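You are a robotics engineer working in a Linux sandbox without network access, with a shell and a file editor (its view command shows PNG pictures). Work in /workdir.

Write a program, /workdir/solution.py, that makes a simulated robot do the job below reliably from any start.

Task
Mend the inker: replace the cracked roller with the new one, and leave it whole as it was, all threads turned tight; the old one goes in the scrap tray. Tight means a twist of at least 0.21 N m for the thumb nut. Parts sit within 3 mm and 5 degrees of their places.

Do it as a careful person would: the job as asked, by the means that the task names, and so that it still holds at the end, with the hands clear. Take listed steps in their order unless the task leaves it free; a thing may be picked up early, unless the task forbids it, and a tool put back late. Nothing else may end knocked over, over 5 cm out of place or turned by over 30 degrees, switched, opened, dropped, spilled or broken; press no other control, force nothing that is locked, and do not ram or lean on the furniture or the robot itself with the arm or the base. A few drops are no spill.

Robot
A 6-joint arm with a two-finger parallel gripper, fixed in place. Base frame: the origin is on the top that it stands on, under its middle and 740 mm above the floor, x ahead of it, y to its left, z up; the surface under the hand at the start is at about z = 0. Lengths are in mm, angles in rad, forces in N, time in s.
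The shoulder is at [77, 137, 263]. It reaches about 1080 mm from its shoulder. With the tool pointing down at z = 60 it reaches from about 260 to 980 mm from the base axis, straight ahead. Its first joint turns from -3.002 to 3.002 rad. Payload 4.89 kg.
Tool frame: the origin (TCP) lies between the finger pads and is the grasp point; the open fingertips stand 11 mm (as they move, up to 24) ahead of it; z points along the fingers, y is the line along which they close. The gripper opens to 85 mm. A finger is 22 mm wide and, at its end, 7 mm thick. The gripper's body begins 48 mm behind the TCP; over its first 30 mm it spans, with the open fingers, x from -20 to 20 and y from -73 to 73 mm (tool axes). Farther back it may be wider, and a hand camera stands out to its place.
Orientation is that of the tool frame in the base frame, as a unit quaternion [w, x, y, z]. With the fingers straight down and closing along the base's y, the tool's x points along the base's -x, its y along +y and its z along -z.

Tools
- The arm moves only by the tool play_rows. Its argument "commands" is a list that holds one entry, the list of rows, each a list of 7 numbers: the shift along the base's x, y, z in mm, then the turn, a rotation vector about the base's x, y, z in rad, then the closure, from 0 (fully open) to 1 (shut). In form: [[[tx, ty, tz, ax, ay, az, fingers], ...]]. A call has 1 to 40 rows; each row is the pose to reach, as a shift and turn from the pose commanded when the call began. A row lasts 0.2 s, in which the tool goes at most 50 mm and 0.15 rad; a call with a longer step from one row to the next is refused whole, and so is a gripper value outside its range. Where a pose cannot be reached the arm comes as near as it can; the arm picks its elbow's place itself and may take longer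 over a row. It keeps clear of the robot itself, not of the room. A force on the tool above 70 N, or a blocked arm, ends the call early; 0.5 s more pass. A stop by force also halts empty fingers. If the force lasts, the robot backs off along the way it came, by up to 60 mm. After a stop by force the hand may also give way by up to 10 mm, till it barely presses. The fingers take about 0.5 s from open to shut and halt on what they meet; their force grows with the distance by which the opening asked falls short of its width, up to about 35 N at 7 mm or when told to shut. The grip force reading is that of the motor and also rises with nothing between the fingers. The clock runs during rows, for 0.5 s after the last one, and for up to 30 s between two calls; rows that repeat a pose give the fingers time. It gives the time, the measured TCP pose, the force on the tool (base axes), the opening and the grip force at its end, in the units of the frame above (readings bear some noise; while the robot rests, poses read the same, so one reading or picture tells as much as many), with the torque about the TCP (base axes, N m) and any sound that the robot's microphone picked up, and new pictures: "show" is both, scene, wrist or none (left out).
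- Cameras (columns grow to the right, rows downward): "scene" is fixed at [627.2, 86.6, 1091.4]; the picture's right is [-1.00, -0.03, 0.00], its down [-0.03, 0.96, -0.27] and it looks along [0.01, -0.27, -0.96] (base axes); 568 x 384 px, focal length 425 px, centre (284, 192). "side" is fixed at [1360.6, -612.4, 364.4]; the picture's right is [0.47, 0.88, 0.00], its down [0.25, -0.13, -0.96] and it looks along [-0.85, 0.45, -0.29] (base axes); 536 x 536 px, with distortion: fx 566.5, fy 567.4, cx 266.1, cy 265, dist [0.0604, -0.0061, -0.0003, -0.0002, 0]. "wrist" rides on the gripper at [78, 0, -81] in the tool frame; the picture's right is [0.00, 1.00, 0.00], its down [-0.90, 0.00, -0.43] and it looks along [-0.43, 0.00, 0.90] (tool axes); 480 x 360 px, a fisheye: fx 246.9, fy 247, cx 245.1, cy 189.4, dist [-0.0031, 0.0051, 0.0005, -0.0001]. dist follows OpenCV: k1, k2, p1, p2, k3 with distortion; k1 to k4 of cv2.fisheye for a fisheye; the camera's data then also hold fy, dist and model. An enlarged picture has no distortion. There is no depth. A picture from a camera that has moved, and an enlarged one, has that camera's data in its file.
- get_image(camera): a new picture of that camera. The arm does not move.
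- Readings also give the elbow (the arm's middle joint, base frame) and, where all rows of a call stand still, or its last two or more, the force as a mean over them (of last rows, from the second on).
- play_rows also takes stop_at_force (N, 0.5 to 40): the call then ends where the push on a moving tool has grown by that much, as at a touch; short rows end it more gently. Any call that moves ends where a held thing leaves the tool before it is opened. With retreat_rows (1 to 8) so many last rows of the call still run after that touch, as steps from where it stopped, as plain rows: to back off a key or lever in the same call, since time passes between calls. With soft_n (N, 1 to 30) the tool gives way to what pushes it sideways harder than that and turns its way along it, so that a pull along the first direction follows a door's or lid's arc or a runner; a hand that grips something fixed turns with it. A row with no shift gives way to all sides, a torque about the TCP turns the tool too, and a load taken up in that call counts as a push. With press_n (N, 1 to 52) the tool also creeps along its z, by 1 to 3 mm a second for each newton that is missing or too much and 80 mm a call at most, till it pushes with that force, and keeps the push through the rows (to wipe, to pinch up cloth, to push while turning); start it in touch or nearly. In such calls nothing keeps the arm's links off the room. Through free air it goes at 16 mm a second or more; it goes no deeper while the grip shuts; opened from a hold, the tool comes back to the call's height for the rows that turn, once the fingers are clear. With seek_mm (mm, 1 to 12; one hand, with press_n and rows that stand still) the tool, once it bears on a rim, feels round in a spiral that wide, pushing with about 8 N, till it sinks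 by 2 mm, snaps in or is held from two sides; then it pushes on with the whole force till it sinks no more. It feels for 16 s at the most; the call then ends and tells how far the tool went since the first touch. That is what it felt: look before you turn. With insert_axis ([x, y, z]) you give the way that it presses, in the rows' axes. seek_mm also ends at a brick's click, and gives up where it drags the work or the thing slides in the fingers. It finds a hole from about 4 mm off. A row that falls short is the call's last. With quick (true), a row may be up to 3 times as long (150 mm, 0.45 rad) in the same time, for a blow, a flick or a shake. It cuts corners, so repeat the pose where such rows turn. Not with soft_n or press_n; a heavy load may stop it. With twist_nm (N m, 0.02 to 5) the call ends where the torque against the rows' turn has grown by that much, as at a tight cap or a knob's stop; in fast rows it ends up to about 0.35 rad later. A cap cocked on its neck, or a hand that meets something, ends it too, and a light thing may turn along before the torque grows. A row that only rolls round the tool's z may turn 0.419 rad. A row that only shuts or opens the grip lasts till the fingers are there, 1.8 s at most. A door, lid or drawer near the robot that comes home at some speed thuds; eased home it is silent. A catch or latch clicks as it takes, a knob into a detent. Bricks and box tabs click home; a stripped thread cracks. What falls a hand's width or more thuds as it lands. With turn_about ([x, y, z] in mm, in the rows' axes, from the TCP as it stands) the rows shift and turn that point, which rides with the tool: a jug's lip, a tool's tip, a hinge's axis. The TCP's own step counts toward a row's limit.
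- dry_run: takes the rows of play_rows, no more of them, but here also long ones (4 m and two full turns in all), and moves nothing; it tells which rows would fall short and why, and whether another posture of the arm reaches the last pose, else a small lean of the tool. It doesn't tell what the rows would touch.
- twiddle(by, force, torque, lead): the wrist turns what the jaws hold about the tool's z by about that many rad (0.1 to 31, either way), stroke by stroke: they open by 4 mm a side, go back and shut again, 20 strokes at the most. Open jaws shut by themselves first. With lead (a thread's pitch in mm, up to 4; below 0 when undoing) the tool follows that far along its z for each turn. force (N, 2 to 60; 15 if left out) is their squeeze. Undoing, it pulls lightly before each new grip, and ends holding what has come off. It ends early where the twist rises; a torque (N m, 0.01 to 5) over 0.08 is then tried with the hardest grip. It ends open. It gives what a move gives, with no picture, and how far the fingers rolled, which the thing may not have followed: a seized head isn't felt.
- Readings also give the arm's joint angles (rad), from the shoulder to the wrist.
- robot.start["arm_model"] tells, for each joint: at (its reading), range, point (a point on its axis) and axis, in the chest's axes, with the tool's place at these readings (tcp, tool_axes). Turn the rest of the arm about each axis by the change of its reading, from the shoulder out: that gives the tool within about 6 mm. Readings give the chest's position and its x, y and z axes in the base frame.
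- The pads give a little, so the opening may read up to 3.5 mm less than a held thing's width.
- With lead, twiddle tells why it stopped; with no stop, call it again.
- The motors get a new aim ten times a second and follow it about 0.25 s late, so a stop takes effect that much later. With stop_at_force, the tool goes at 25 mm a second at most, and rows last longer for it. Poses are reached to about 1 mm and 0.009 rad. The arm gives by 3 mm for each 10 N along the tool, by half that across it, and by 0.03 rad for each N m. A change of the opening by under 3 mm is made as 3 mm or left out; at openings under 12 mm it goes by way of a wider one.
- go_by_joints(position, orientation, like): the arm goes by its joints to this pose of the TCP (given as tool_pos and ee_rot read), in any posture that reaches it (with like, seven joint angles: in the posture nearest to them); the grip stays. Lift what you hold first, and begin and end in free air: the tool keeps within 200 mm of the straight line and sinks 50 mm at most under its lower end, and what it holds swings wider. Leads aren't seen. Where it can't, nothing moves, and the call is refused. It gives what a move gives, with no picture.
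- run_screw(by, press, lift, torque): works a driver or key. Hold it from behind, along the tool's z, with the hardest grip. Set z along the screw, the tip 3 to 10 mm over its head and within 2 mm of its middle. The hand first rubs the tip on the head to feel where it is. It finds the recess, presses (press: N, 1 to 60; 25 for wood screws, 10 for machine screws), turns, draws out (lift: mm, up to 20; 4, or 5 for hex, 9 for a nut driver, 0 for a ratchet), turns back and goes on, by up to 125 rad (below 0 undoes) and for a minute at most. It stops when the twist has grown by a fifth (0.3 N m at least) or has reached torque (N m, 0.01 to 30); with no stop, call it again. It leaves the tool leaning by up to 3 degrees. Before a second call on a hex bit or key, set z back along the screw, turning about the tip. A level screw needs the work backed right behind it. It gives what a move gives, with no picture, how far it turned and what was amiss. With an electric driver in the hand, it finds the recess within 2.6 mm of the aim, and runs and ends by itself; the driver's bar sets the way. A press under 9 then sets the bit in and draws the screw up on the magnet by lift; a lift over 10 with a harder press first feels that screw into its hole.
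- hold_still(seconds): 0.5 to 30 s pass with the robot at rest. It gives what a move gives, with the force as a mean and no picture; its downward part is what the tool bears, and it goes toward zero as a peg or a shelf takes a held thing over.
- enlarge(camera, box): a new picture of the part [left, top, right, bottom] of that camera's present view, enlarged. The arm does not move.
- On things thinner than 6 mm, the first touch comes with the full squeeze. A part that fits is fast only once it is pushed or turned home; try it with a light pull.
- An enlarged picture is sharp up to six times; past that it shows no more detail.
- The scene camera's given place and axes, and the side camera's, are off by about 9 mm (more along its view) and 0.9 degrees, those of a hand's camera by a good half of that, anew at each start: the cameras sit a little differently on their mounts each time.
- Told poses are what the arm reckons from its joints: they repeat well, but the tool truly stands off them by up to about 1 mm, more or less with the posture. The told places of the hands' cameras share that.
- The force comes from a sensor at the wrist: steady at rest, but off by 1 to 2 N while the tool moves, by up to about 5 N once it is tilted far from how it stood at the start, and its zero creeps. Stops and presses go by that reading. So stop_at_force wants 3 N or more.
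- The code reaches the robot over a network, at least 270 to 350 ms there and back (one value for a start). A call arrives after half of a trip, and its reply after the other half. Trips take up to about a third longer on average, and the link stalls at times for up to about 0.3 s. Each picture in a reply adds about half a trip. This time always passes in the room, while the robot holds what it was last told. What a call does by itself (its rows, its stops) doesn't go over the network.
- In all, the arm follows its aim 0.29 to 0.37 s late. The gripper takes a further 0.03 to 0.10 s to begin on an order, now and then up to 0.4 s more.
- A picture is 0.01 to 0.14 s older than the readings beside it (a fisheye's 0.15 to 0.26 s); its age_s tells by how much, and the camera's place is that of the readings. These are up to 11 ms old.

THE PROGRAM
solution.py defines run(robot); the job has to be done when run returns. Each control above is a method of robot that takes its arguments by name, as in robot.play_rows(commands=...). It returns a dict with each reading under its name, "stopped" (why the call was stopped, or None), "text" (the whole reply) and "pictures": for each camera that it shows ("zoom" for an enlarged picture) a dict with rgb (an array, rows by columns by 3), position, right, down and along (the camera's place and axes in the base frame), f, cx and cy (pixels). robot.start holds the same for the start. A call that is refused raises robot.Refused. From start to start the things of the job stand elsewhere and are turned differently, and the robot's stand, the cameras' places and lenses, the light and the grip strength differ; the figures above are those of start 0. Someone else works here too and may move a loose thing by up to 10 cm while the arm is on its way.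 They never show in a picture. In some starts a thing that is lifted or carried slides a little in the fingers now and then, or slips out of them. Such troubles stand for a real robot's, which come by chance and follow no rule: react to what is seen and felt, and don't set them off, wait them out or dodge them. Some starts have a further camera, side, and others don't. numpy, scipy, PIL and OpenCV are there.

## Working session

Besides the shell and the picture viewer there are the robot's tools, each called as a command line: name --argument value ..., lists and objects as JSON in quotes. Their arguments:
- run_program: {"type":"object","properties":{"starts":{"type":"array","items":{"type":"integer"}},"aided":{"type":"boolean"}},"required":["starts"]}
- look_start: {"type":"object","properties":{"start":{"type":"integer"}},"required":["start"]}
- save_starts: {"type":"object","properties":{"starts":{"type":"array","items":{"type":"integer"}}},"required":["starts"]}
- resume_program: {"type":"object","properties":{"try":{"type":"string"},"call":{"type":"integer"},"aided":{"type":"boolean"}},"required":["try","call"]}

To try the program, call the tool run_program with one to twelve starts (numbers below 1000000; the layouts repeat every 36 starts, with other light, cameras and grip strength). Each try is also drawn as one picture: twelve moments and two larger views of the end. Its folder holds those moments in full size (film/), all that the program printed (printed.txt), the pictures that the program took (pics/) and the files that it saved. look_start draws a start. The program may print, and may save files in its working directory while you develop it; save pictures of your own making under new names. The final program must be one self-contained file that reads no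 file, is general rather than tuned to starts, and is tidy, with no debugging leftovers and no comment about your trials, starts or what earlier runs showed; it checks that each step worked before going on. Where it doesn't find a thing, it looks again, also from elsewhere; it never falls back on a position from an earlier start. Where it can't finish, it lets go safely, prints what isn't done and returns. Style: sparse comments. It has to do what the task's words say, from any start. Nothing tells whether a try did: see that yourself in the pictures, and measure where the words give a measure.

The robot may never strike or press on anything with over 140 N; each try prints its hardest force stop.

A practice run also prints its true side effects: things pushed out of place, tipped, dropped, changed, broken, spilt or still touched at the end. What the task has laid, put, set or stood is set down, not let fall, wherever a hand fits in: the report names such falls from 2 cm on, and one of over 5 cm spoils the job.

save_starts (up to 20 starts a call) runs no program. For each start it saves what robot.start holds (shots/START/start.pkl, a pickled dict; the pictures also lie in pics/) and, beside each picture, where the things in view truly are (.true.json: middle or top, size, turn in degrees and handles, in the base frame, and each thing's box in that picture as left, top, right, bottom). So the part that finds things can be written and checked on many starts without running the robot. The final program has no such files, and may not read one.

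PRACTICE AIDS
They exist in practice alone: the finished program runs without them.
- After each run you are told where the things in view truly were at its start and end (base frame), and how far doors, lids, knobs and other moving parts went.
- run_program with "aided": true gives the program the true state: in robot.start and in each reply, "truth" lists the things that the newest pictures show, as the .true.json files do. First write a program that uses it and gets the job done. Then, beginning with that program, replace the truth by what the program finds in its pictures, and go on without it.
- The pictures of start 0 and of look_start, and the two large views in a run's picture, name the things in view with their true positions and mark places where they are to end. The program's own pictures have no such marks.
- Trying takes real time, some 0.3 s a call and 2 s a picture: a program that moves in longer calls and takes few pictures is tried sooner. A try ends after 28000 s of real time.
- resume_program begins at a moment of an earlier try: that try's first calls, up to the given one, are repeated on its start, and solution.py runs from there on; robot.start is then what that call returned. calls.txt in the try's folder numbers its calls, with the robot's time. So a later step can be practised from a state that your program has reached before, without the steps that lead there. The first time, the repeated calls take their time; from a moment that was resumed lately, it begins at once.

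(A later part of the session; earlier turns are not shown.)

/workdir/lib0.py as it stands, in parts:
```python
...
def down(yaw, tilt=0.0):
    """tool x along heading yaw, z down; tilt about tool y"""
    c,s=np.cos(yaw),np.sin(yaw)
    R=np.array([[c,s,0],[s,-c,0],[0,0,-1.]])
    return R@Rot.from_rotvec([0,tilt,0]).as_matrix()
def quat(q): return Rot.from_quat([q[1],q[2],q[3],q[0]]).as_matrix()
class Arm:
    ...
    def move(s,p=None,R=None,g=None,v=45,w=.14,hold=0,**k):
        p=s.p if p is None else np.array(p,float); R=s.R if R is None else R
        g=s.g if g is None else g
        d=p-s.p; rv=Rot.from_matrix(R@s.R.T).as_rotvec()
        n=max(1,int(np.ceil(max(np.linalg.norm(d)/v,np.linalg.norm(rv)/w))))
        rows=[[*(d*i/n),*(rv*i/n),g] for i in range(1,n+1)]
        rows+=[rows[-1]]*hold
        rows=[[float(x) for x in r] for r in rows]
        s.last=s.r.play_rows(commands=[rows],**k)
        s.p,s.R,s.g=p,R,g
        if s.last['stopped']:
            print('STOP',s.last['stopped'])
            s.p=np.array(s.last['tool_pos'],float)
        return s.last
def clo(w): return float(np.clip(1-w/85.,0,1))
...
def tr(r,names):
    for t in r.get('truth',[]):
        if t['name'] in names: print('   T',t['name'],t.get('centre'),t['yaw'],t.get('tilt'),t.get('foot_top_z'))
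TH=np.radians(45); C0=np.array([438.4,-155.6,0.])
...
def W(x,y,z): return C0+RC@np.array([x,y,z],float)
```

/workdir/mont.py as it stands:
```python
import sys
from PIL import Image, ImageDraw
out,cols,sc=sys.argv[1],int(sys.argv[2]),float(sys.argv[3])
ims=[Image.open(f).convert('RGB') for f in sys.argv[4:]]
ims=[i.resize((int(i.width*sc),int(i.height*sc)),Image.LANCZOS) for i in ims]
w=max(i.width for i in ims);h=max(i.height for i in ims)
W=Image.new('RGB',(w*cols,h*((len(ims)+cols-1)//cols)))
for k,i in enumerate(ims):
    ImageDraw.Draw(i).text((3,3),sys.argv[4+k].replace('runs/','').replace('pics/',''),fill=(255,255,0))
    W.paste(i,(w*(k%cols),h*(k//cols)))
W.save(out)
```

run_program --starts '[3]' --aided true

```text
start 3: the program ran to its end; ended at 117 s after 27 calls; force stops 0; side effects: none; picture: runs/004_start3/film.png
truly, at the start (base frame, mm): damper roller middle [418.0, -176.0, 42.0], turned 135.0 degrees; new roller middle [289.0, 139.0, 25.0], turned 49.0 degrees; copper rider middle [438.0, -156.0, 60.0], turned 135.0 degrees; keeper bar middle [506.0, -223.0, 78.0], turned 135.0 degrees; keeper bar middle [371.0, -88.0, 78.0], turned 135.0 degrees; finger guard middle [485.0, -109.0, 86.0], turned 135.0 degrees; thumb nut middle [553.0, -177.0, 95.0], turned 135.0 degrees; thumb nut middle [417.0, -41.0, 95.0], turned 135.0 degrees; cracked roller middle [459.0, -135.0, 42.0], turned 135.0 degrees; scrap tray inside top [622.0, -410.0, 4.0], turned 135.0 degrees; inker leaflet middle [307.0, -438.0, 133.0], turned 145.0 degrees
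truly, at the end (base frame, mm): damper roller middle [418.0, -176.0, 42.0], turned 135.0 degrees; new roller middle [289.0, 139.0, 25.0], turned 49.0 degrees; copper rider middle [438.0, -156.0, 60.0], turned 135.0 degrees; keeper bar middle [506.0, -223.0, 78.0], turned 135.0 degrees; keeper bar middle [371.0, -88.0, 78.0], turned 135.0 degrees; finger guard middle [485.0, -109.0, 86.0], turned 135.0 degrees; thumb nut middle [553.0, -177.0, 98.0], turned -65.0 degrees; thumb nut middle [417.0, -41.0, 95.0], turned 135.0 degrees; cracked roller middle [459.0, -135.0, 42.0], turned 135.0 degrees; scrap tray inside top [622.0, -410.0, 4.0], turned 135.0 degrees; scrap tray middle [622.0, -410.0, 15.0], turned 135.0 degrees; inker leaflet middle [307.0, -438.0, 133.0], turned 145.0 degrees
 by as much as was asked; the commanded pose now lies on the row's line, as far along as the tool got
hold time: 36.8 | tool_pos: [651.2, -156.0, 24.1] | ft_force: [-1.2, -0.3, 0.8] | mean force: [-1.34, -0.37, 0.71] | ft_torque: [0.03, -0.16, 0.02] | finger_gap: 28.4 | grasp_force: 0.1 | joint angles: [-0.48, 0.698, 0.0, 1.838, 2.538, 1.567, 0.305]
w16 time: 39.9 | tool_pos: [650.5, -155.4, 31.3] | ft_force: [-0.6, 0.4, 0.1] | mean force: [-0.61, 0.37, 0.01] | ft_torque: [-0.06, -0.09, 0.0] | finger_gap: 16.4 | grasp_force: 0.1 | joint angles: [-0.48, 0.682, 0.0, 1.841, 2.524, 1.567, 0.307] | joints allow a turn about the tool's z of: [2.618, -3.316]
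STOP stopped in row 10: the force on the tool changed by as much as was asked; the commanded pose now lies on the row's line, as far along as the tool got
touch time: 42.8 | tool_pos: [650.3, -155.4, 24.5] | ft_force: [-1.1, 0.4, 1.0] | ft_torque: [-0.06, -0.14, 0.02] | finger_gap: 16.4 | grasp_force: 0.0 | joint angles: [-0.48, 0.696, 0.0, 1.841, 2.538, 1.567, 0.307] | joints allow a turn about the tool's z of: [2.618, -3.316] | stopped in row 10: the force on the tool changed by as much as was asked; the commanded pose now lies on the row's line, as far along as the tool got
hold time: 44.3 | tool_pos: [650.4, -155.5, 24.5] | ft_force: [-0.9, 0.3, 0.9] | mean force: [-0.92, 0.3, 0.87] | ft_torque: [-0.05, -0.13, 0.02] | finger_gap: 16.4 | grasp_force: 0.0 | joint angles: [-0.48, 0.696, 0.0, 1.841, 2.538, 1.567, 0.307]
 time: 50.6 | tool_pos: [553.2, -176.7, 115.1] | ft_force: [-0.9, 0.1, 0.1] | mean force: [-0.5, -0.03, 0.13] | ft_torque: [-0.02, -0.13, 0.01] | finger_gap: 45.2 | grasp_force: 0.1 | joint angles: [-0.604, 0.375, 0.0, 2.073, 2.447, 1.567, 0.182] | joints allow a turn about the tool's z of: [2.793, -3.142]
tw time: 116.1 | tool_pos: [553.0, -176.8, 117.7] | ft_force: [-0.8, 0.4, 0.6] | mean force: [-0.72, 0.41, 0.47] | ft_torque: [-0.06, -0.11, 0.0] | finger_gap: 42.0 | grasp_force: 0.2 | joint angles: [-0.6, 0.37, 0.0, 2.072, 2.443, 1.576, -2.604] | fingers rolled: -15.359 | strokes: 6
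dict_keys(['stopped', 'text', 'time', 'tool_pos', 'ee_rot', 'ft_force', 'mean force', 'ft_torque', 'finger_gap', 'grasp_force', 'joint angles', 'elbow', 'chest position', 'chest axes', 'fingers rolled', 'strokes', 'truth', 'pictures'])
   T thumb nut [553.0, -177.0, 98.0] -65.0 0 [91.0, 104.0]
   T thumb nut [417.0, -41.0, 95.0] 135.0 0 [89.0, 102.0]
dict_keys(['stopped', 'text', 'taken', 'truth', 'pictures'])
```

```bash
cd /workdir; d=$(ls -d runs/*|tail -1); cat $d/printed.txt | sed 's/joint angles: [^|]*|//' | cut -c1-420; ls $d/pics
```

```text
w85 time: 6.0 | tool_pos: [650.3, -155.8, 31.8] | ft_force: [-0.7, 0.9, 0.6] | mean force: [-0.27, 0.6, 0.43] | ft_torque: [-0.11, -0.08, 0.02] | finger_gap: 85.3 | grasp_force: 0.2 |  joints allow a turn about the tool's z of: [2.618, -3.316]
STOP stopped in row 25: the force on the tool changed by as much as was asked; the commanded pose now lies on the row's line, as far along as the tool got
touch time: 11.8 | tool_pos: [650.6, -155.8, 10.9] | ft_force: [-0.7, 0.3, 1.1] | ft_torque: [-0.07, -0.11, 0.0] | finger_gap: 85.3 | grasp_force: 0.0 |  joints allow a turn about the tool's z of: [2.618, -3.316] | stopped in row 25: the force on the tool changed by as much as was asked; the commanded pose now lies on the row's line, as far along as the tool got
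hold time: 13.2 | tool_pos: [650.6, -155.8, 10.9] | ft_force: [-0.6, 0.5, 0.8] | mean force: [-0.78, 0.38, 0.96] | ft_torque: [-0.08, -0.06, 0.0] | finger_gap: 85.3 | grasp_force: 0.5 | joint angles: [-0.48, 0.724, 0.0, 1.84, 2.564, 1.569, 0.307]
w50 time: 16.4 | tool_pos: [650.2, -155.7, 32.0] | ft_force: [-1.1, 0.0, 0.2] | mean force: [-1.13, 0.08, 0.16] | ft_torque: [-0.01, -0.18, -0.01] | finger_gap: 50.4 | grasp_force: 0.1 |  joints allow a turn about the tool's z of: [2.618, -3.316]
STOP stopped in row 13: the force on the tool changed by as much as was asked; the commanded pose now lies on the row's line, as far along as the tool got
touch time: 19.9 | tool_pos: [650.2, -155.7, 21.1] | ft_force: [-0.4, 0.5, 0.5] | ft_torque: [-0.07, -0.06, 0.0] | finger_gap: 50.4 | grasp_force: 0.1 |  joints allow a turn about the tool's z of: [2.618, -3.316] | stopped in row 13: the force on the tool changed by as much as was asked; the commanded pose now lies on the row's line, as far along as the tool got
hold time: 21.4 | tool_pos: [650.2, -155.7, 21.1] | ft_force: [-0.4, 0.3, 0.2] | mean force: [-0.42, 0.32, 0.38] | ft_torque: [-0.05, -0.06, 0.02] | finger_gap: 50.4 | grasp_force: 0.2 | joint angles: [-0.48, 0.703, 0.0, 1.841, 2.545, 1.567, 0.305]
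w38 time: 24.5 | tool_pos: [650.1, -155.5, 31.9] | ft_force: [-1.1, 0.4, 0.4] | mean force: [-0.94, 0.43, 0.47] | ft_torque: [-0.04, -0.16, 0.02] | finger_gap: 38.4 | grasp_force: 0.0 |  joints allow a turn about the tool's z of: [2.618, -3.316]
STOP stopped in row 13: the force on the tool changed by as much as was asked; the commanded pose now lies on the row's line, as far along as the tool got
touch time: 27.9 | tool_pos: [650.1, -155.1, 22.9] | ft_force: [-0.6, 0.7, 1.2] | ft_torque: [-0.08, -0.06, 0.01] | finger_gap: 38.4 | grasp_force: 0.2 |  joints allow a turn about the tool's z of: [2.618, -3.316] | stopped in row 13: the force on the tool changed by as much as was asked; the commanded pose now lies on the row's line, as far along as the tool got
hold time: 29.3 | tool_pos: [650.1, -155.1, 22.9] | ft_force: [-0.3, 0.8, 1.1] | mean force: [-0.52, 0.8, 0.98] | ft_torque: [-0.1, -0.02, 0.02] | finger_gap: 38.4 | grasp_force: 0.0 | joint angles: [-0.48, 0.7, 0.0, 1.841, 2.541, 1.567, 0.307]
w28 time: 32.5 | tool_pos: [651.0, -156.2, 31.5] | ft_force: [-1.3, 0.3, 0.7] | mean force: [-1.06, 0.27, 0.72] | ft_torque: [-0.06, -0.19, 0.01] | finger_gap: 28.4 | grasp_force: 0.0 |  joints allow a turn about the tool's z of: [2.618, -3.316]
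STOP stopped in row 10: the force on the tool changed by as much as was asked; the commanded pose now lies on the row's line, as far along as the tool got
touch time: 35.4 | tool_pos: [651.1, -156.0, 24.1] | ft_force: [-1.3, -0.4, 0.7] | ft_torque: [0.05, -0.18, 0.01] | finger_gap: 28.4 | grasp_force: 0.0 |  joints allow a turn about the tool's z of: [2.618, -3.316] | stopped in row 10: the force on the tool changed by as much as was asked; the commanded pose now lies on the row's line, as far along as the tool got
hold time: 36.8 | tool_pos: [651.2, -156.0, 24.1] | ft_force: [-1.2, -0.3, 0.8] | mean force: [-1.34, -0.37, 0.71] | ft_torque: [0.03, -0.16, 0.02] | finger_gap: 28.4 | grasp_force: 0.1 | joint angles: [-0.48, 0.698, 0.0, 1.838, 2.538, 1.567, 0.305]
w16 time: 39.9 | tool_pos: [650.5, -155.4, 31.3] | ft_force: [-0.6, 0.4, 0.1] | mean force: [-0.61, 0.37, 0.01] | ft_torque: [-0.06, -0.09, 0.0] | finger_gap: 16.4 | grasp_force: 0.1 |  joints allow a turn about the tool's z of: [2.618, -3.316]
STOP stopped in row 10: the force on the tool changed by as much as was asked; the commanded pose now lies on the row's line, as far along as the tool got
touch time: 42.8 | tool_pos: [650.3, -155.4, 24.5] | ft_force: [-1.1, 0.4, 1.0] | ft_torque: [-0.06, -0.14, 0.02] | finger_gap: 16.4 | grasp_force: 0.0 |  joints allow a turn about the tool's z of: [2.618, -3.316] | stopped in row 10: the force on the tool changed by as much as was asked; the commanded pose now lies on the row's line, as far along as the tool got
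hold time: 44.3 | tool_pos: [650.4, -155.5, 24.5] | ft_force: [-0.9, 0.3, 0.9] | mean force: [-0.92, 0.3, 0.87] | ft_torque: [-0.05, -0.13, 0.02] | finger_gap: 16.4 | grasp_force: 0.0 | joint angles: [-0.48, 0.696, 0.0, 1.841, 2.538, 1.567, 0.307]
 time: 50.6 | tool_pos: [553.2, -176.7, 115.1] | ft_force: [-0.9, 0.1, 0.1] | mean force: [-0.5, -0.03, 0.13] | ft_torque: [-0.02, -0.13, 0.01] | finger_gap: 45.2 | grasp_force: 0.1 |  joints allow a turn about the tool's z of: [2.793, -3.142]
tw time: 116.1 | tool_pos: [553.0, -176.8, 117.7] | ft_force: [-0.8, 0.4, 0.6] | mean force: [-0.72, 0.41, 0.47] | ft_torque: [-0.06, -0.11, 0.0] | finger_gap: 42.0 | grasp_force: 0.2 |  fingers rolled: -15.359 | strokes: 6
dict_keys(['stopped', 'text', 'time', 'tool_pos', 'ee_rot', 'ft_force', 'mean force', 'ft_torque', 'finger_gap', 'grasp_force', 'joint angles', 'elbow', 'chest position', 'chest axes', 'fingers rolled', 'strokes', 'truth', 'pictures'])
   T thumb nut [553.0, -177.0, 98.0] -65.0 0 [91.0, 104.0]
   T thumb nut [417.0, -41.0, 95.0] 135.0 0 [89.0, 102.0]
dict_keys(['stopped', 'text', 'taken', 'truth', 'pictures'])
000_scene.json
000_scene.png
000_side.json
000_side.png
000_wrist.json
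000_wrist.png
031_wrist.json
031_wrist.png
034_wrist.json
034_wrist.png
035_zoom.json
035_zoom.png
```

```bash
cd /workdir; cat >> lib0.py <<'E'
import builtins,re
def print(*a):
    with open('log.txt','a') as f: builtins.print(*a,file=f)
def brief(r,tag=''):
    t=[l for l in r['text'].split('\n') if not l.startswith(('chest','elbow','ee_rot','joint'))]
    print(tag,' | '.join(t).replace("the force on the tool changed by as much as was asked; the commanded pose now lies on the row's line, as far along as the tool got",'F'), 'j6',r.get('joint angles',[0])[-1])
def sync(a,r):
    a.p=np.array(r['tool_pos'],float); a.R=quat(r['ee_rot']); a.last=r
E
sed -i "s/print('STOP',s.last\['stopped'\])/pass/" lib0.py
cat lib0.py > solution.py; cat >> solution.py <<'E'
def run(robot):
    a=Arm(robot)
    for i in range(5):
        r=robot.twiddle(by=-31,lead=-1.0,force=30); brief(r,'tw')
        tr(robot.get_image(camera='wrist'),['thumb nut'])
        if r['finger_gap']<30: break
    sync(a,r); a.g=1
    r=a.move(a.p+[0,0,30],v=5,stop_at_force=10); brief(r,'lift')
    robot.get_image(camera='wrist')
    r=robot.enlarge(camera='wrist',box=[165,150,325,310])
    r=a.move(a.p+[0,0,20],down(TH)); brief(r,'lift')
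    r=a.move(W(20,-96,130),hold=2)
    r=robot.enlarge(camera='wrist',box=[205,100,285,180])
E
```

```text
(no output)
```

resume_program --try "runs/004_start3" --call 25 --aided true

```text
start 3: the program ran to its end; ended at 260 s after 10 calls; force stops 0; side effects: inker nut is still touched; picture: runs/005_start3/film.png
truly, at the start (base frame, mm): damper roller middle [418.0, -176.0, 42.0], turned 135.0 degrees; new roller middle [289.0, 139.0, 25.0], turned 49.0 degrees; copper rider middle [438.0, -156.0, 60.0], turned 135.0 degrees; keeper bar middle [506.0, -223.0, 78.0], turned 135.0 degrees; keeper bar middle [371.0, -88.0, 78.0], turned 135.0 degrees; finger guard middle [485.0, -109.0, 86.0], turned 135.0 degrees; thumb nut middle [553.0, -177.0, 95.0], turned 135.0 degrees; thumb nut middle [417.0, -41.0, 95.0], turned 135.0 degrees; cracked roller middle [459.0, -135.0, 42.0], turned 135.0 degrees; scrap tray inside top [622.0, -410.0, 4.0], turned 135.0 degrees; inker leaflet middle [307.0, -438.0, 133.0], turned 145.0 degrees
truly, at the end (base frame, mm): damper roller middle [418.0, -176.0, 42.0], turned 135.0 degrees; new roller middle [289.0, 139.0, 25.0], turned 49.0 degrees; copper rider middle [438.0, -156.0, 60.0], turned 135.0 degrees; keeper bar middle [506.0, -223.0, 78.0], turned 135.0 degrees; keeper bar middle [371.0, -88.0, 78.0], turned 135.0 degrees; finger guard middle [485.0, -109.0, 86.0], turned 135.0 degrees; thumb nut middle [549.0, -180.0, 134.0], turned 140.0 degrees; thumb nut middle [417.0, -41.0, 95.0], turned 135.0 degrees; cracked roller middle [459.0, -135.0, 42.0], turned 135.0 degrees; scrap tray inside top [622.0, -410.0, 4.0], turned 135.0 degrees; scrap tray middle [622.0, -410.0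, 15.0], turned 135.0 degrees; inker leaflet middle [307.0, -438.0, 133.0], turned 145.0 degrees
```

```bash
cd /workdir; d=$(ls -d runs/*|tail -1); ls $d $d/pics;  cat $d/log.txt | cut -c1-520; cat $d/calls.txt | tail -12
```

```text
runs/005_start3:
calls.txt
film
film.png
log.txt
pics
printed.txt
solution.py

runs/005_start3/pics:
037_wrist.json
037_wrist.png
040_wrist.json
040_wrist.png
042_wrist.json
042_wrist.png
043_zoom.json
043_zoom.png
046_zoom.json
046_zoom.png
tw time: 193.0 | tool_pos: [552.9, -176.9, 120.7] | ft_force: [-0.6, 0.4, 0.7] | mean force: [-0.6, 0.35, 0.61] | ft_torque: [-0.05, -0.07, 0.02] | finger_gap: 42.0 | grasp_force: 0.2 | fingers rolled: -15.708 | strokes: 6 j6 -2.604
   T thumb nut [553.0, -177.0, 100.0] 114.0 0 [94.0, 107.0]
   T thumb nut [417.0, -41.0, 95.0] 135.0 0 [89.0, 102.0]
tw time: 252.7 | tool_pos: [552.8, -176.8, 127.5] | ft_force: [-0.7, -0.1, -0.7] | ft_torque: [0.01, -0.07, 0.0] | finger_gap: 28.0 | grasp_force: 41.6 | fingers rolled: -12.566 | strokes: 5 | stopped: it has come off its thread and is still held j6 -2.604
   T thumb nut [553.0, -176.0, 106.0] 114.0 1 [100.0, 113.0]
   T thumb nut [417.0, -41.0, 95.0] 135.0 0 [89.0, 102.0]
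lift time: 255.3 | tool_pos: [552.9, -176.8, 158.1] | ft_force: [-0.6, 0.2, -0.2] | ft_torque: [-0.02, -0.08, 0.0] | finger_gap: 28.0 | grasp_force: 42.0 j6 -2.604
lift time: 258.2 | tool_pos: [553.7, -175.9, 162.6] | ft_force: [-0.4, 0.1, -0.2] | ft_torque: [-0.02, -0.05, 0.0] | finger_gap: 28.0 | grasp_force: 41.9 | out of reach, approached as far as the arm can: row 4 (row 4: joint 6 at its end (1 is at the shoulder); short by 1.0 mm and 0.087 rad) j6 -3.065
24 50.6 s play_rows
25 116.1 s twiddle
26 193.0 s twiddle
27 193.4 s get_image
28 252.7 s twiddle
29 253.0 s get_image
30 255.3 s play_rows
31 255.7 s get_image
32 256.3 s enlarge
33 258.2 s play_rows
34 259.4 s play_rows
35 259.8 s enlarge
```

```bash
cd /workdir; P=runs/005_start3/pics; python3 mont.py /tmp/m.png 3 1 runs/004_start3/pics/035_zoom.png $P/042_wrist.png $P/043_zoom.png
```

```text
(no output)
```

View /tmp/m.png

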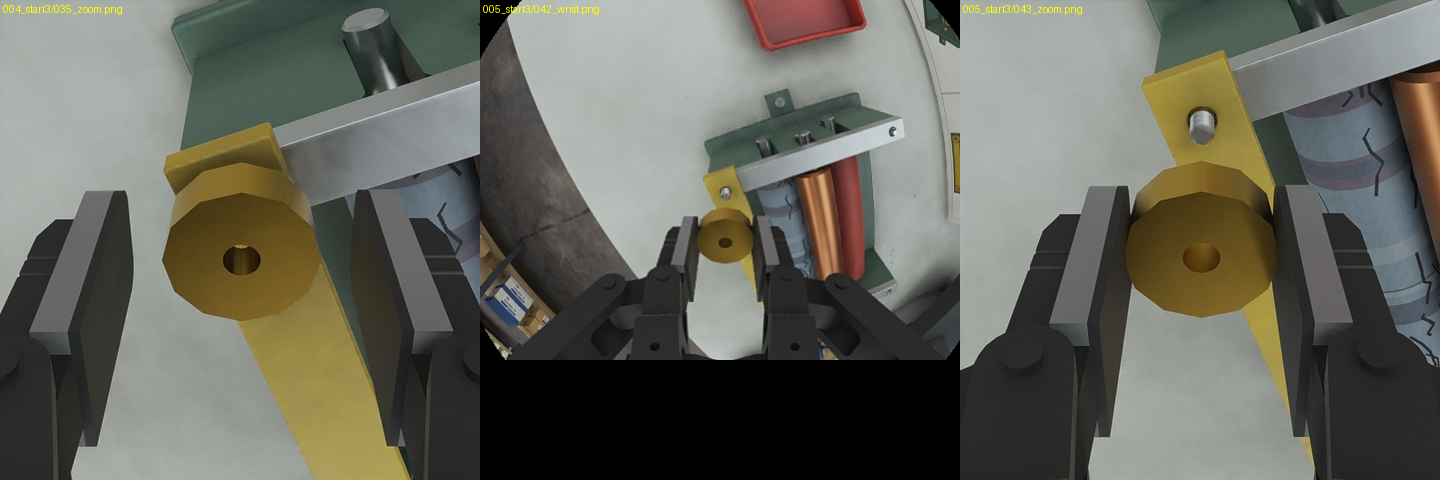

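```bash
cd /workdir; cat >> lib0.py <<'E'
def j1(p): return np.arctan2(p[1],p[0]-60)-np.arcsin(134/np.hypot(p[0]-60,p[1]))
def wrap(a): return (a+np.pi)%(2*np.pi)-np.pi
class Arm:
    def __init__(s,robot,g=0):
        s.r=robot; s.g=g; s.sync(robot.hold_still(seconds=.5))
    def sync(s,r):
        s.last=r; s.p=np.array(r['tool_pos'],float); R=quat(r['ee_rot']); q=r['joint angles']
        h0=q[0]+np.pi-q[6]; s.h=h0+wrap(np.arctan2(R[1,0],R[0,0])-h0)
    def move(s,p=None,h=None,g=None,dh=0,v=45,w=.14,hold=0,**k):
        p=s.p if p is None else np.array(p,float)
        h=s.h+dh if h is None else j1(p)+np.pi+wrap(h-j1(p)-np.pi)
        g=s.g if g is None else g
        d=p-s.p; rv=np.array([0,0,h-s.h])
        n=max(1,int(np.ceil(max(np.linalg.norm(d)/v,np.linalg.norm(rv)/w))))
        rows=[[*(d*i/n),*(rv*i/n),g] for i in range(1,n+1)]
        rows+=[rows[-1]]*hold
        rows=[[float(x) for x in r] for r in rows]
        s.last=s.r.play_rows(commands=[rows],**k)
        s.p,s.h,s.g=p,h,g
        if s.last['stopped']: s.sync(s.last)
        return s.last
    def dz(s,z,**k): return s.move(s.p+[0,0,z],**k)
    def z(s,z,**k): return s.move([s.p[0],s.p[1],z],**k)
E
cat lib0.py > solution.py; cat >> solution.py <<'E'
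def run(robot):
    a=Arm(robot,1); H=TH+np.pi/2
    Z=lambda b=[125,70,365,310]: robot.enlarge(camera='wrist',box=b)
    def put(p,h,w,tag):
        a.z(165); a.move([p[0],p[1],165],h); brief(a.z(p[2]+6,hold=2),tag+' above')
        brief(a.dz(-12,v=1.5,stop_at_force=4),tag+' put'); a.move(g=clo(w),hold=1); a.z(120,hold=1); Z(); a.z(165)
    def get(p,h,w,tag):
        a.move([p[0],p[1],165],h,g=clo(w)); a.z(p[2]+25,hold=1); brief(a.z(p[2],v=5,stop_at_force=6),tag+' down'); brief(a.move(g=1,hold=3),tag+' grip'); 
        brief(a.dz(25,v=3,stop_at_force=15),tag+' lift'); brief(a.z(165,hold=3,show='wrist'),tag+' up'); Z()
    put(W(120,-160,25),H,42,'nut')
    a.move(W(66,96,165),j1(W(66,96,0))+np.pi-2.9)
    a.z(115,v=15,hold=2)
    for i in range(9):
        brief(a.move(g=1,hold=1),'grip')
        brief(a.move(dh=5.8,w=.41),'turn')
        if i>=6:
            r=a.dz(2,hold=2); brief(r,'pull')
            if r['ft_force'][2]>-2.5: break
            a.move(g=clo(36)); a.dz(-1.1)
        else:
            a.move(g=clo(36)); a.dz(.92)
        a.move(dh=-5.8,w=.41)
    brief(a.dz(20,v=4,stop_at_force=10),'lift')
    put(W(120,-100,25),H,42,'nut')
    get(W(66,0,108),H,36,'guard'); put(W(180,-230,25),H,36,'guard')
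    get(W(0,-96,99.5),TH,30,'k1'); put(W(90,-390,25),TH,30,'k1')
    get(W(0,96,99.5),TH,30,'k2'); put(W(60,-280,25),H,30,'k2')
    a.move(W(30,0,165),TH,hold=1); Z([85,30,405,300])
    get(W(0,0,77),H,42,'rider'); put(W(170,40,32),H,42,'rider')
    get(W(29,0,58),H,50,'old'); put(W(-50,-310,39),H,50,'old')
    a.move(W(0,60,130),H,g=0,hold=1); Z([105,20,385,280]); Z([245,90,365,210])
    a.move(W(0,-30,110),H,hold=1); Z([145,190,345,360])
    a.move(W(30,96,130),TH,hold=1); Z([125,70,365,350]); Z([205,110,285,190])
    r=a.move(W(30,200,330),TH,hold=1,show='scene')
E
```

```text
(no output)
```

resume_program --try "runs/005_start3" --call 30 --aided true

```text
start 3: the program ran to its end; ended at 525 s after 139 calls; force stops 0; side effects: none; picture: runs/006_start3/film.png
truly, at the start (base frame, mm): damper roller middle [418.0, -176.0, 42.0], turned 135.0 degrees; new roller middle [289.0, 139.0, 25.0], turned 49.0 degrees; copper rider middle [438.0, -156.0, 60.0], turned 135.0 degrees; keeper bar middle [506.0, -223.0, 78.0], turned 135.0 degrees; keeper bar middle [371.0, -88.0, 78.0], turned 135.0 degrees; finger guard middle [485.0, -109.0, 86.0], turned 135.0 degrees; thumb nut middle [553.0, -177.0, 95.0], turned 135.0 degrees; thumb nut middle [417.0, -41.0, 95.0], turned 135.0 degrees; cracked roller middle [459.0, -135.0, 42.0], turned 135.0 degrees; scrap tray inside top [622.0, -410.0, 4.0], turned 135.0 degrees; inker leaflet middle [307.0, -438.0, 133.0], turned 145.0 degrees
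truly, at the end (base frame, mm): damper roller middle [418.0, -176.0, 42.0], turned 135.0 degrees; new roller middle [289.0, 139.0, 25.0], turned 49.0 degrees; copper rider middle [529.0, -9.0, 15.0], turned 135.0 degrees; keeper bar middle [776.0, -367.0, 4.0], turned 135.0 degrees; keeper bar middle [678.0, -311.0, 4.0], turned -135.0 degrees; finger guard middle [727.0, -192.0, 3.0], turned 135.0 degrees; thumb nut middle [636.0, -184.0, 7.0], turned -54.0 degrees; thumb nut middle [600.0, -138.0, 7.0], turned 112.0 degrees; cracked roller middle [622.0, -411.0, 23.0], turned 135.0 degrees; scrap tray inside top [622.0, -410.0, 4.0], turned 135.0 degrees; roller cradle middle [202.0, 124.0, 19.0], turned 115.0 degrees
```

```bash
cd /workdir; d=$(ls -d runs/*|tail -1); echo $d; ls $d/pics | grep png | xargs;  cat $d/log.txt | sed 's/ft_//g;s/tool_pos//;s/finger_//;s/grasp_force/gf/;s/ | / /g;s/: / /g;s/mean force [^]]*]//' | cut -c1-260
```

```text
runs/006_start3
052_zoom.png 101_zoom.png 109_wrist.png 110_zoom.png 118_zoom.png 125_wrist.png 126_zoom.png 134_zoom.png 141_wrist.png 142_zoom.png 150_zoom.png 153_zoom.png 160_wrist.png 161_zoom.png 168_zoom.png 176_wrist.png 177_zoom.png 184_zoom.png 187_zoom.png 188_zoom.png 190_zoom.png 193_zoom.png 194_zoom.png 195_scene.png
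nut above time 264.9  [636.2, -184.3, 30.5] force [-0.1, 0.4, 0.6]  torque [-0.07, 0.0, 0.03] gap 27.6 gf 41.5 j6 0.25
nut put time 266.5  [636.2, -184.0, 27.7] force [-0.7, -0.2, 1.2] torque [0.01, -0.08, 0.01] gap 27.6 gf 41.4 stopped in row 4 F j6 0.25
grip time 280.0  [417.3, -41.2, 115.2] force [-1.5, -3.5, 1.5]  torque [0.1, -0.05, -0.1] gap 26.7 gf 42.0 j6 2.904
turn time 284.0  [417.1, -41.1, 116.2] force [-1.7, 1.4, 4.1] torque [-0.13, -0.04, -0.01] gap 26.0 gf 41.9 j6 -2.901
grip time 292.0  [416.9, -41.0, 115.9] force [-1.5, 0.0, 1.5]  torque [-0.11, -0.16, 0.03] gap 28.0 gf 41.8 j6 2.902
turn time 295.9  [417.1, -41.1, 116.9] force [-1.9, 0.5, 3.4] torque [-0.05, -0.12, -0.02] gap 28.0 gf 41.8 j6 -2.904
grip time 303.9  [417.2, -41.2, 116.5] force [-1.1, 0.6, 1.9]  torque [-0.17, -0.13, 0.03] gap 27.2 gf 41.8 j6 2.901
turn time 307.9  [417.5, -41.3, 117.6] force [-0.9, -0.2, 3.4] torque [0.04, 0.01, -0.02] gap 27.2 gf 41.9 j6 -2.906
grip time 316.1  [417.4, -41.2, 117.6] force [-0.6, 0.9, 1.4]  torque [-0.02, -0.07, 0.03] gap 27.2 gf 41.8 j6 2.896
turn time 320.0  [417.5, -41.5, 118.3] force [-1.9, 0.5, 3.2] torque [-0.01, -0.09, -0.02] gap 26.0 gf 42.0 j6 -2.902
grip time 328.1  [417.2, -41.3, 118.5] force [-1.3, -0.3, 1.0]  torque [-0.05, -0.13, 0.03] gap 27.6 gf 41.5 j6 2.899
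turn time 332.1  [417.1, -41.1, 119.1] force [-1.9, 0.5, 4.2] torque [-0.02, -0.08, -0.01] gap 27.6 gf 41.6 j6 -2.901
grip time 340.1  [417.3, -41.3, 119.3] force [-0.9, -0.1, 1.3]  torque [-0.09, -0.09, -0.01] gap 27.2 gf 41.6 j6 2.896
turn time 344.1  [417.5, -41.4, 120.3] force [-1.5, -0.1, 3.4] torque [0.02, -0.02, -0.01] gap 27.2 gf 41.6 j6 -2.908
grip time 352.2  [417.7, -41.2, 120.4] force [-1.2, -2.3, 1.3]  torque [-0.08, -0.07, 0.03] gap 26.7 gf 41.4 j6 2.901
turn time 356.1  [417.3, -41.2, 120.8] force [-0.5, 0.5, 1.5] torque [-0.06, -0.12, 0.02] gap 26.0 gf 41.9 j6 -2.899
pull time 357.6  [417.3, -41.3, 121.8] force [-0.8, 0.6, 0.1]  torque [-0.1, -0.1, 0.02] gap 26.0 gf 41.8 j6 -2.896
lift time 359.5  [417.2, -41.2, 142.4] force [-0.4, 0.6, -0.4] torque [-0.1, -0.06, 0.02] gap 26.0 gf 42.3 j6 -2.896
nut above time 368.5  [600.2, -138.7, 42.2] force [15.1, 15.1, 26.5]  torque [-1.45, 1.8, -0.16] gap 26.0 gf 41.3 j6 0.319
nut put time 370.1  [600.8, -138.2, 39.6] force [4.5, 3.2, 1.3] torque [-0.24, 0.25, 0.03] gap 26.0 gf 41.5 stopped in row 4 F j6 0.325
guard down time 380.3  [485.1, -108.8, 108.7] force [-0.4, 0.5, 0.8] torque [-0.06, -0.06, 0.03] gap 36.0 gf 0.1 j6 0.262
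guard grip time 382.3  [485.4, -108.5, 108.9] force [2.1, 2.9, 0.6]  torque [-0.01, -0.06, 0.02] gap 22.0 gf 41.7 j6 0.26
guard lift time 385.0  [485.0, -108.9, 134.1] force [-0.6, 0.2, -0.4] torque [-0.04, -0.09, 0.01] gap 22.0 gf 41.8 j6 0.262
guard up time 386.8  [484.7, -108.9, 165.9] force [-0.3, 0.3, -0.4]  torque [-0.05, -0.05, 0.03] gap 22.0 gf 41.7 j6 0.262
guard above time 392.8  [727.8, -191.5, 31.9] force [-0.7, 0.0, 0.1]  torque [-0.01, -0.1, 0.04] gap 22.0 gf 41.8 j6 0.335
guard put time 395.0  [727.9, -191.8, 26.3] force [-0.7, 0.2, 0.8] torque [-0.08, -0.13, 0.02] gap 22.0 gf 42.1 stopped in row 7 F j6 0.335
k1 down time 406.9  [506.4, -222.9, 99.7] force [-0.7, 0.8, 0.8] torque [-0.14, -0.12, 0.05] gap 30.0 gf 0.0 j6 1.625
k1 grip time 408.9  [507.2, -223.6, 99.8] force [1.5, -1.8, 0.5]  torque [-0.13, -0.18, 0.04] gap 16.4 gf 41.6 j6 1.625
k1 lift time 411.6  [505.8, -222.3, 124.2] force [-0.3, 0.5, -0.5] torque [-0.09, -0.05, 0.02] gap 16.4 gf 41.7 j6 1.625
k1 up time 413.3  [506.0, -222.5, 164.9] force [0.0, 0.1, -0.3]  torque [-0.03, -0.02, 0.02] gap 16.4 gf 41.7 j6 1.625
k1 above time 419.5  [777.9, -367.5, 30.7] force [-0.7, 0.5, -0.2]  torque [-0.09, -0.1, 0.03] gap 16.0 gf 41.5 j6 1.717
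k1 put time 421.6  [778.1, -367.6, 25.8] force [-0.4, 0.0, 1.2] torque [0.06, -0.13, 0.05] gap 16.0 gf 41.9 stopped in row 6 F j6 1.717
k2 down time 434.0  [370.5, -87.7, 100.3] force [-0.2, -0.3, 1.4] torque [0.01, -0.03, 0.03] gap 30.0 gf 0.1 j6 1.655
k2 grip time 435.9  [370.9, -88.1, 100.4] force [1.1, -1.9, 0.8]  torque [-0.08, -0.16, -0.07] gap 16.4 gf 41.8 j6 1.649
k2 lift time 438.6  [370.8, -87.8, 124.5] force [-0.6, 0.6, -0.8] torque [-0.09, -0.06, 0.02] gap 16.0 gf 42.0 j6 1.648
k2 up time 440.4  [370.8, -87.9, 165.4] force [-0.8, 0.3, -0.2]  torque [-0.06, -0.11, 0.02] gap 16.0 gf 41.9 j6 1.648
k2 above time 448.6  [678.6, -310.1, 30.8] force [-0.3, -0.4, 0.6]  torque [0.05, -0.05, 0.04] gap 16.0 gf 41.9 j6 0.147
k2 put time 450.5  [678.9, -310.4, 26.6] force [-1.2, 0.0, 1.8] torque [0.05, -0.1, 0.06] gap 16.0 gf 42.2 stopped in row 6 F j6 0.147
rider down time 466.4  [438.1, -155.6, 84.1] force [-0.2, 0.2, 1.1] torque [-0.03, -0.02, 0.03] gap 42.0 gf 0.0 stopped in row 5 F j6 0.094
rider grip time 468.4  [438.6, -154.8, 84.2] force [2.1, 3.5, 1.2]  torque [-0.08, -0.22, 0.01] gap 29.5 gf 41.4 j6 0.096
rider lift time 471.1  [437.7, -155.9, 108.5] force [-0.8, 0.7, -4.5] torque [-0.11, -0.12, 0.04] gap 29.5 gf 41.8 j6 0.093
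rider up time 473.1  [437.8, -155.6, 165.2] force [-0.1, -0.1, -3.6]  torque [0.01, -0.03, 0.03] gap 29.5 gf 41.4 j6 0.093
rider above time 479.0  [530.1, -7.2, 38.8] force [-1.5, 1.0, 0.5]  torque [-0.27, -0.27, 0.0] gap 29.5 gf 42.2 j6 0.517
rider put time 480.3  [529.9, -7.2, 38.9] force [-1.0, 0.2, -1.8] torque [-0.18, -0.2, 0.01] gap 29.5 gf 42.3 stopped in row 2 F j6 0.518
old down time 490.5  [459.0, -135.0, 58.0] force [-0.7, -0.5, 0.8] torque [0.05, -0.09, 0.02] gap 50.0 gf 0.2 j6 0.169
old grip time 492.7  [459.2, -134.5, 58.1] force [-0.1, -0.7, 0.9]  torque [-0.07, -0.17, 0.01] gap 37.7 gf 41.9 j6 0.171
old lift time 495.5  [459.5, -135.1, 82.7] force [-0.1, 0.2, -3.5] torque [0.0, -0.06, -0.02] gap 37.7 gf 41.4 j6 0.169
old up time 497.6  [459.3, -134.8, 164.8] force [-0.5, 0.6, -3.5]  torque [-0.09, -0.09, 0.02] gap 37.7 gf 41.8 j6 0.169
old above time 504.0  [622.7, -410.3, 44.8] force [-0.5, 0.5, -2.7]  torque [-0.08, -0.09, 0.05] gap 37.7 gf 41.7 j6 -0.021
old put time 506.3  [622.5, -410.5, 39.0] force [-0.4, -0.3, -2.0] torque [-0.06, -0.17, 0.05] gap 37.7 gf 41.6 stopped in row 7 F j6 -0.021
```

```bash
cd /workdir; P=runs/006_start3/pics; python3 mont.py /tmp/m.png 4 1 $P/{101,110,118,126,134,153,161,168,177,184,187,188,190,193,194}_zoom.png $P/141_wrist.png
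```

```text
(no output)
```

View /tmp/m.png

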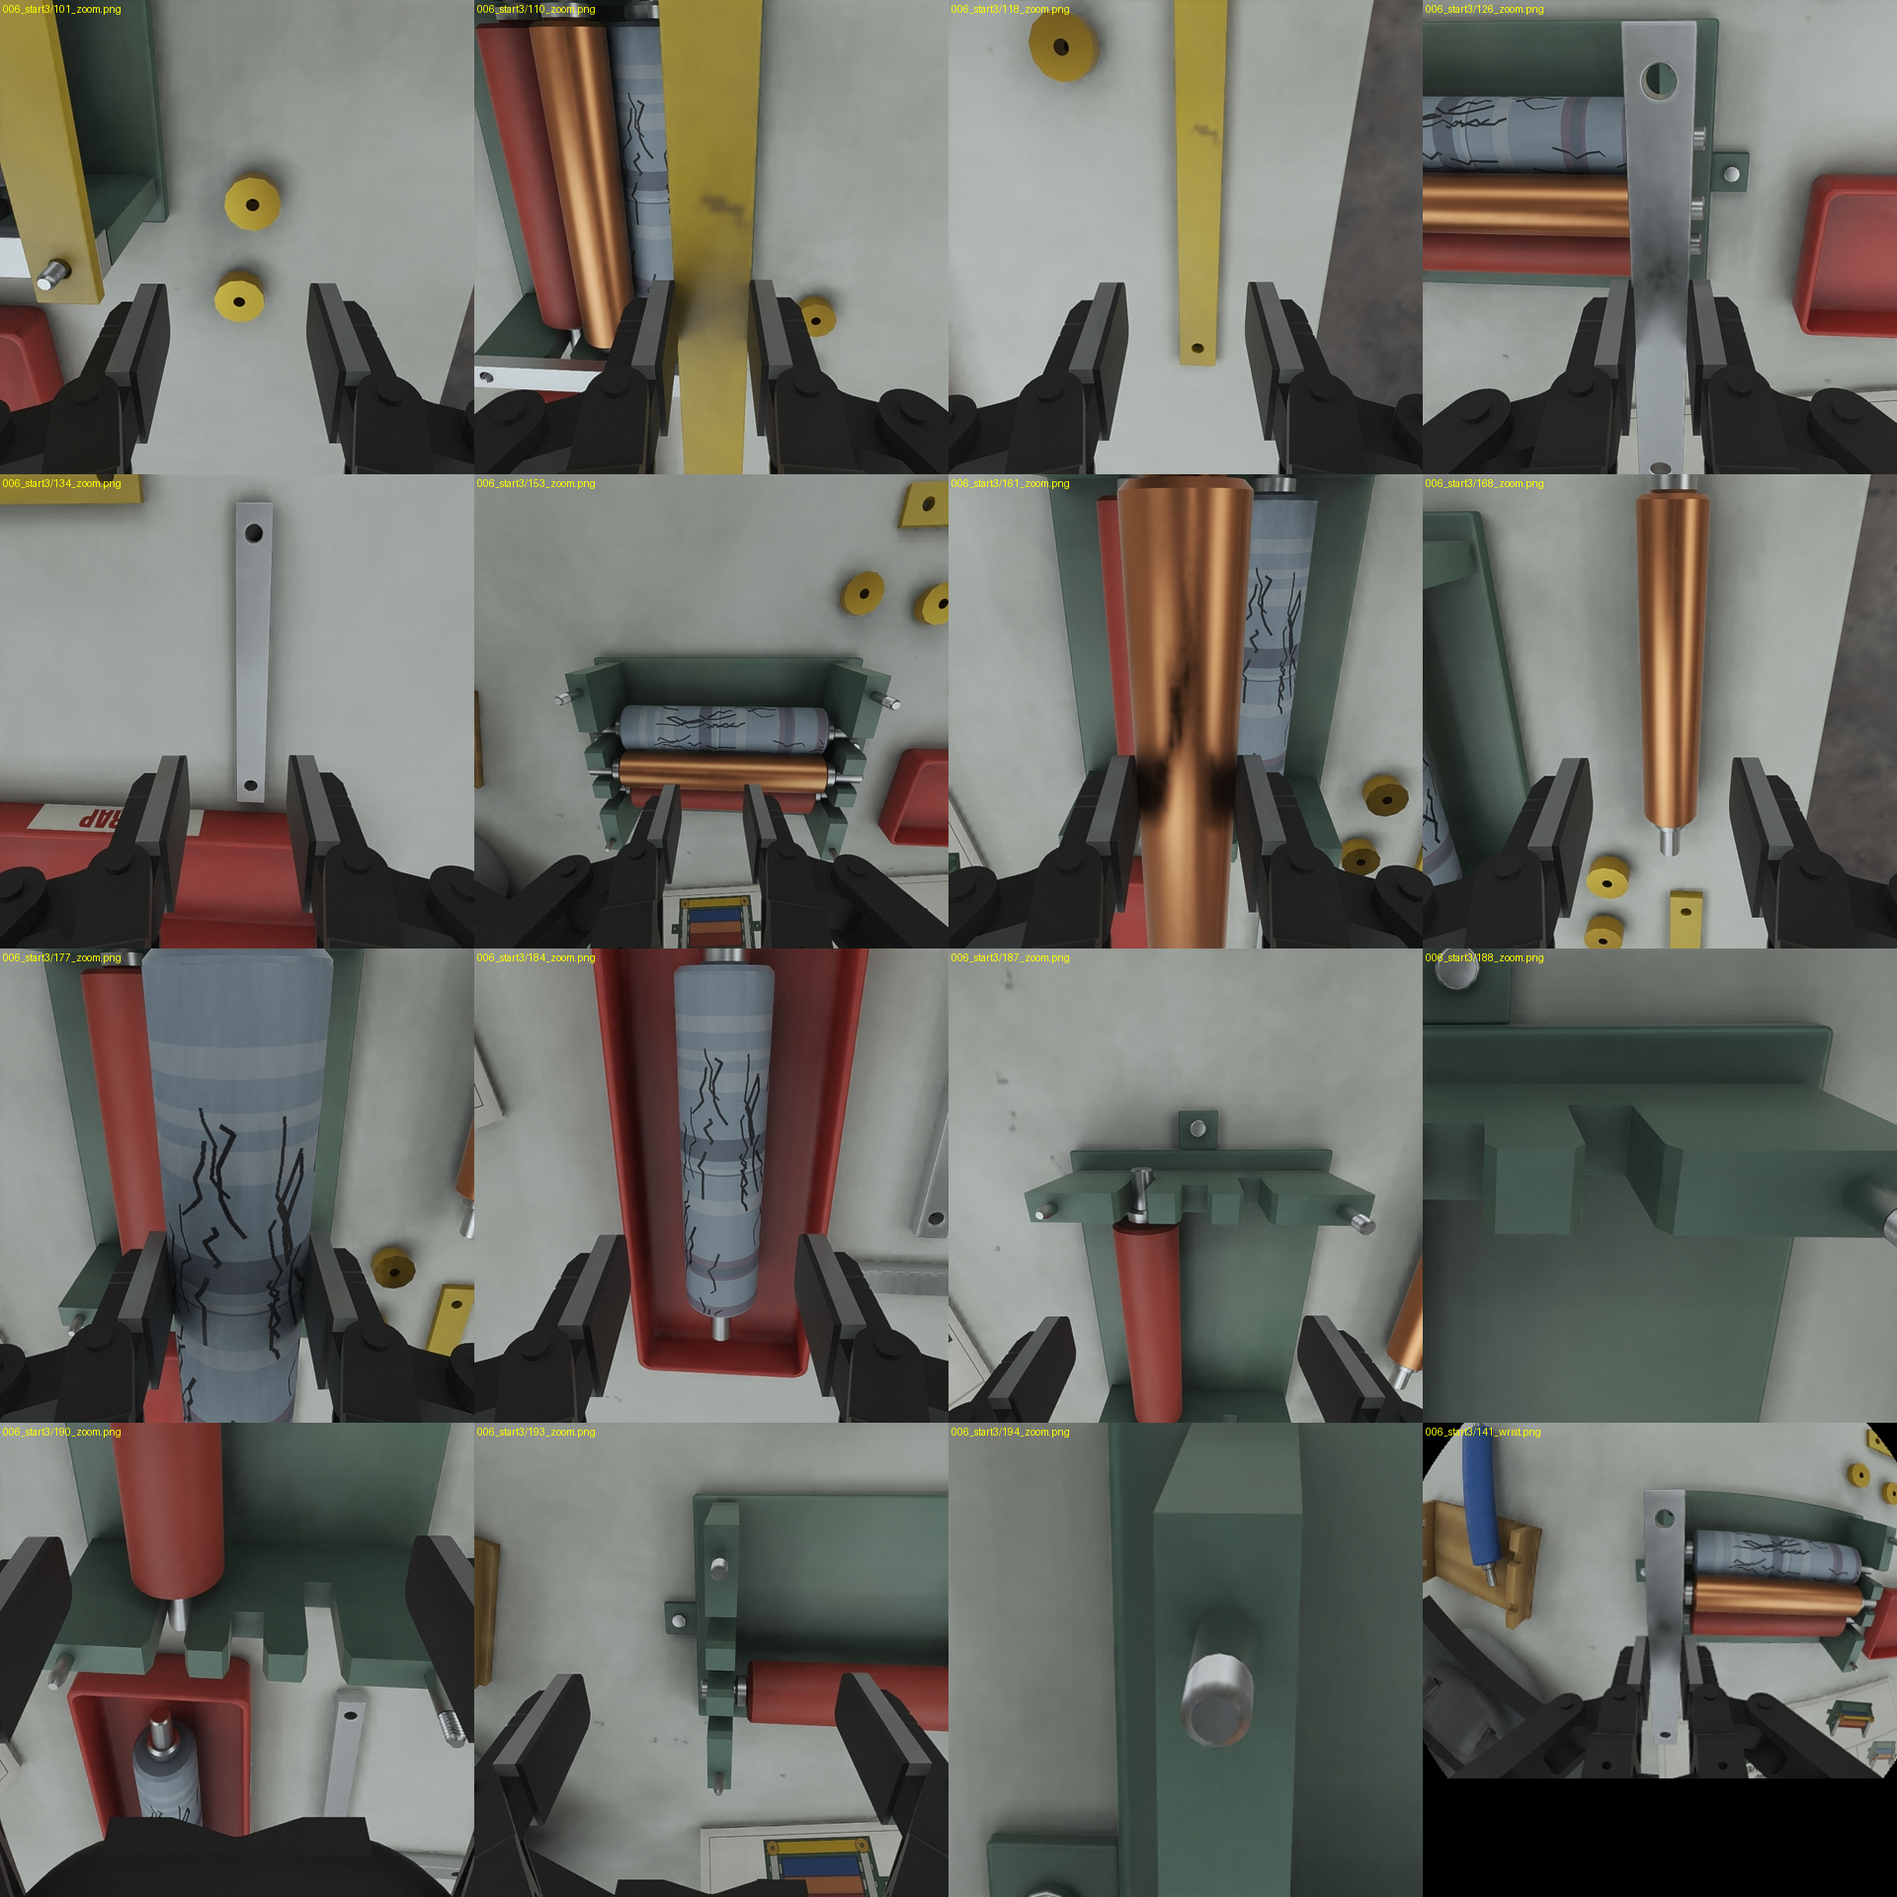

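```bash
cd /workdir; cat > lg.sh <<'E'
d=${1:-$(ls -d runs/*|tail -1)}; echo $d; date
cat $d/log.txt | sed 's/ft_//g;s/tool_pos//;s/finger_//;s/grasp_force/gf/;s/ | / /g;s/: / /g;s/mean force [^]]*]//' | cut -c1-260
E
cat lib0.py > solution.py; cat >> solution.py <<'E'
def run(robot):
    a=Arm(robot,1)
    T=lambda: tr(robot.get_image(camera='wrist'),['thumb nut'])
    p=W(66,-96,130)
    a.move(p,j1(p)+np.pi+2.9,hold=2)
    brief(a.dz(-12,v=1,stop_at_force=4),'touch'); T()
    for i in range(9):
        r=a.move(dh=-5.8,w=.41 if i<6 else .12,twist_nm=.12,**(dict(press_n=4) if i<1 else {})); brief(r,'turn')
        if r['stopped']: break
        a.sync(r)
        if i==0:
            r=a.dz(2,hold=2); brief(r,'pull'); T()
        a.move(g=clo(36)); a.move([p[0],p[1],120.5-.92*i],dh=0)
        a.move(dh=5.8,w=.41); a.move(g=1)
    T()
    brief(robot.hold_still(seconds=1),'hold')
    for i in range(14):
        r=a.move(dh=-.03,hold=1); brief(r,'step')
    T()
    a.move(g=clo(36)); brief(robot.hold_still(seconds=1),'open')
    a.move(dh=1,w=.41);a.move(g=1)
    for i in range(8):
        r=a.move(dh=-.1,hold=1); brief(r,'step')
    T()
E
```

```text
(no output)
```

resume_program --try "runs/005_start3" --call 30 --aided true

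```text
start 3: the program crashed; ended at 342 s after 37 calls; force stops 0; side effects: inker nut is still touched; picture: runs/007_start3/film.png
truly, at the start (base frame, mm): damper roller middle [418.0, -176.0, 42.0], turned 135.0 degrees; new roller middle [289.0, 139.0, 25.0], turned 49.0 degrees; copper rider middle [438.0, -156.0, 60.0], turned 135.0 degrees; keeper bar middle [506.0, -223.0, 78.0], turned 135.0 degrees; keeper bar middle [371.0, -88.0, 78.0], turned 135.0 degrees; finger guard middle [485.0, -109.0, 86.0], turned 135.0 degrees; thumb nut middle [553.0, -177.0, 95.0], turned 135.0 degrees; thumb nut middle [417.0, -41.0, 95.0], turned 135.0 degrees; cracked roller middle [459.0, -135.0, 42.0], turned 135.0 degrees; scrap tray inside top [622.0, -410.0, 4.0], turned 135.0 degrees; inker leaflet middle [307.0, -438.0, 133.0], turned 145.0 degrees
truly, at the end (base frame, mm): damper roller middle [418.0, -176.0, 42.0], turned 135.0 degrees; new roller middle [289.0, 139.0, 25.0], turned 49.0 degrees; copper rider middle [438.0, -156.0, 60.0], turned 135.0 degrees; keeper bar middle [506.0, -223.0, 78.0], turned 135.0 degrees; keeper bar middle [371.0, -88.0, 78.0], turned 135.0 degrees; finger guard middle [485.0, -109.0, 86.0], turned 135.0 degrees; thumb nut middle [553.0, -177.0, 96.0], turned -58.0 degrees; thumb nut middle [417.0, -41.0, 95.0], turned 135.0 degrees; cracked roller middle [459.0, -135.0, 42.0], turned 135.0 degrees; scrap tray inside top [622.0, -410.0, 4.0], turned 135.0 degrees; scrap tray middle [622.0, -410.0, 15.0], turned 135.0 degrees; inker leaflet middle [307.0, -438.0, 133.0], turned 145.0 degrees
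Traceback (most recent call last):
  File "solution.py", line 76, in run
    r=a.move(dh=-5.8,w=.41 if i<6 else .12,twist_nm=.12,**(dict(press_n=4) if i<1 else {})); brief(r,'turn')
  File "solution.py", line 63, in move
    s.last=s.r.play_rows(commands=[rows],**k)
           ~~~~~~~~~~~~~^^^^^^^^^^^^^^^^^^^^^
Refused: the rows must be a list of 1 to 40 entries
```

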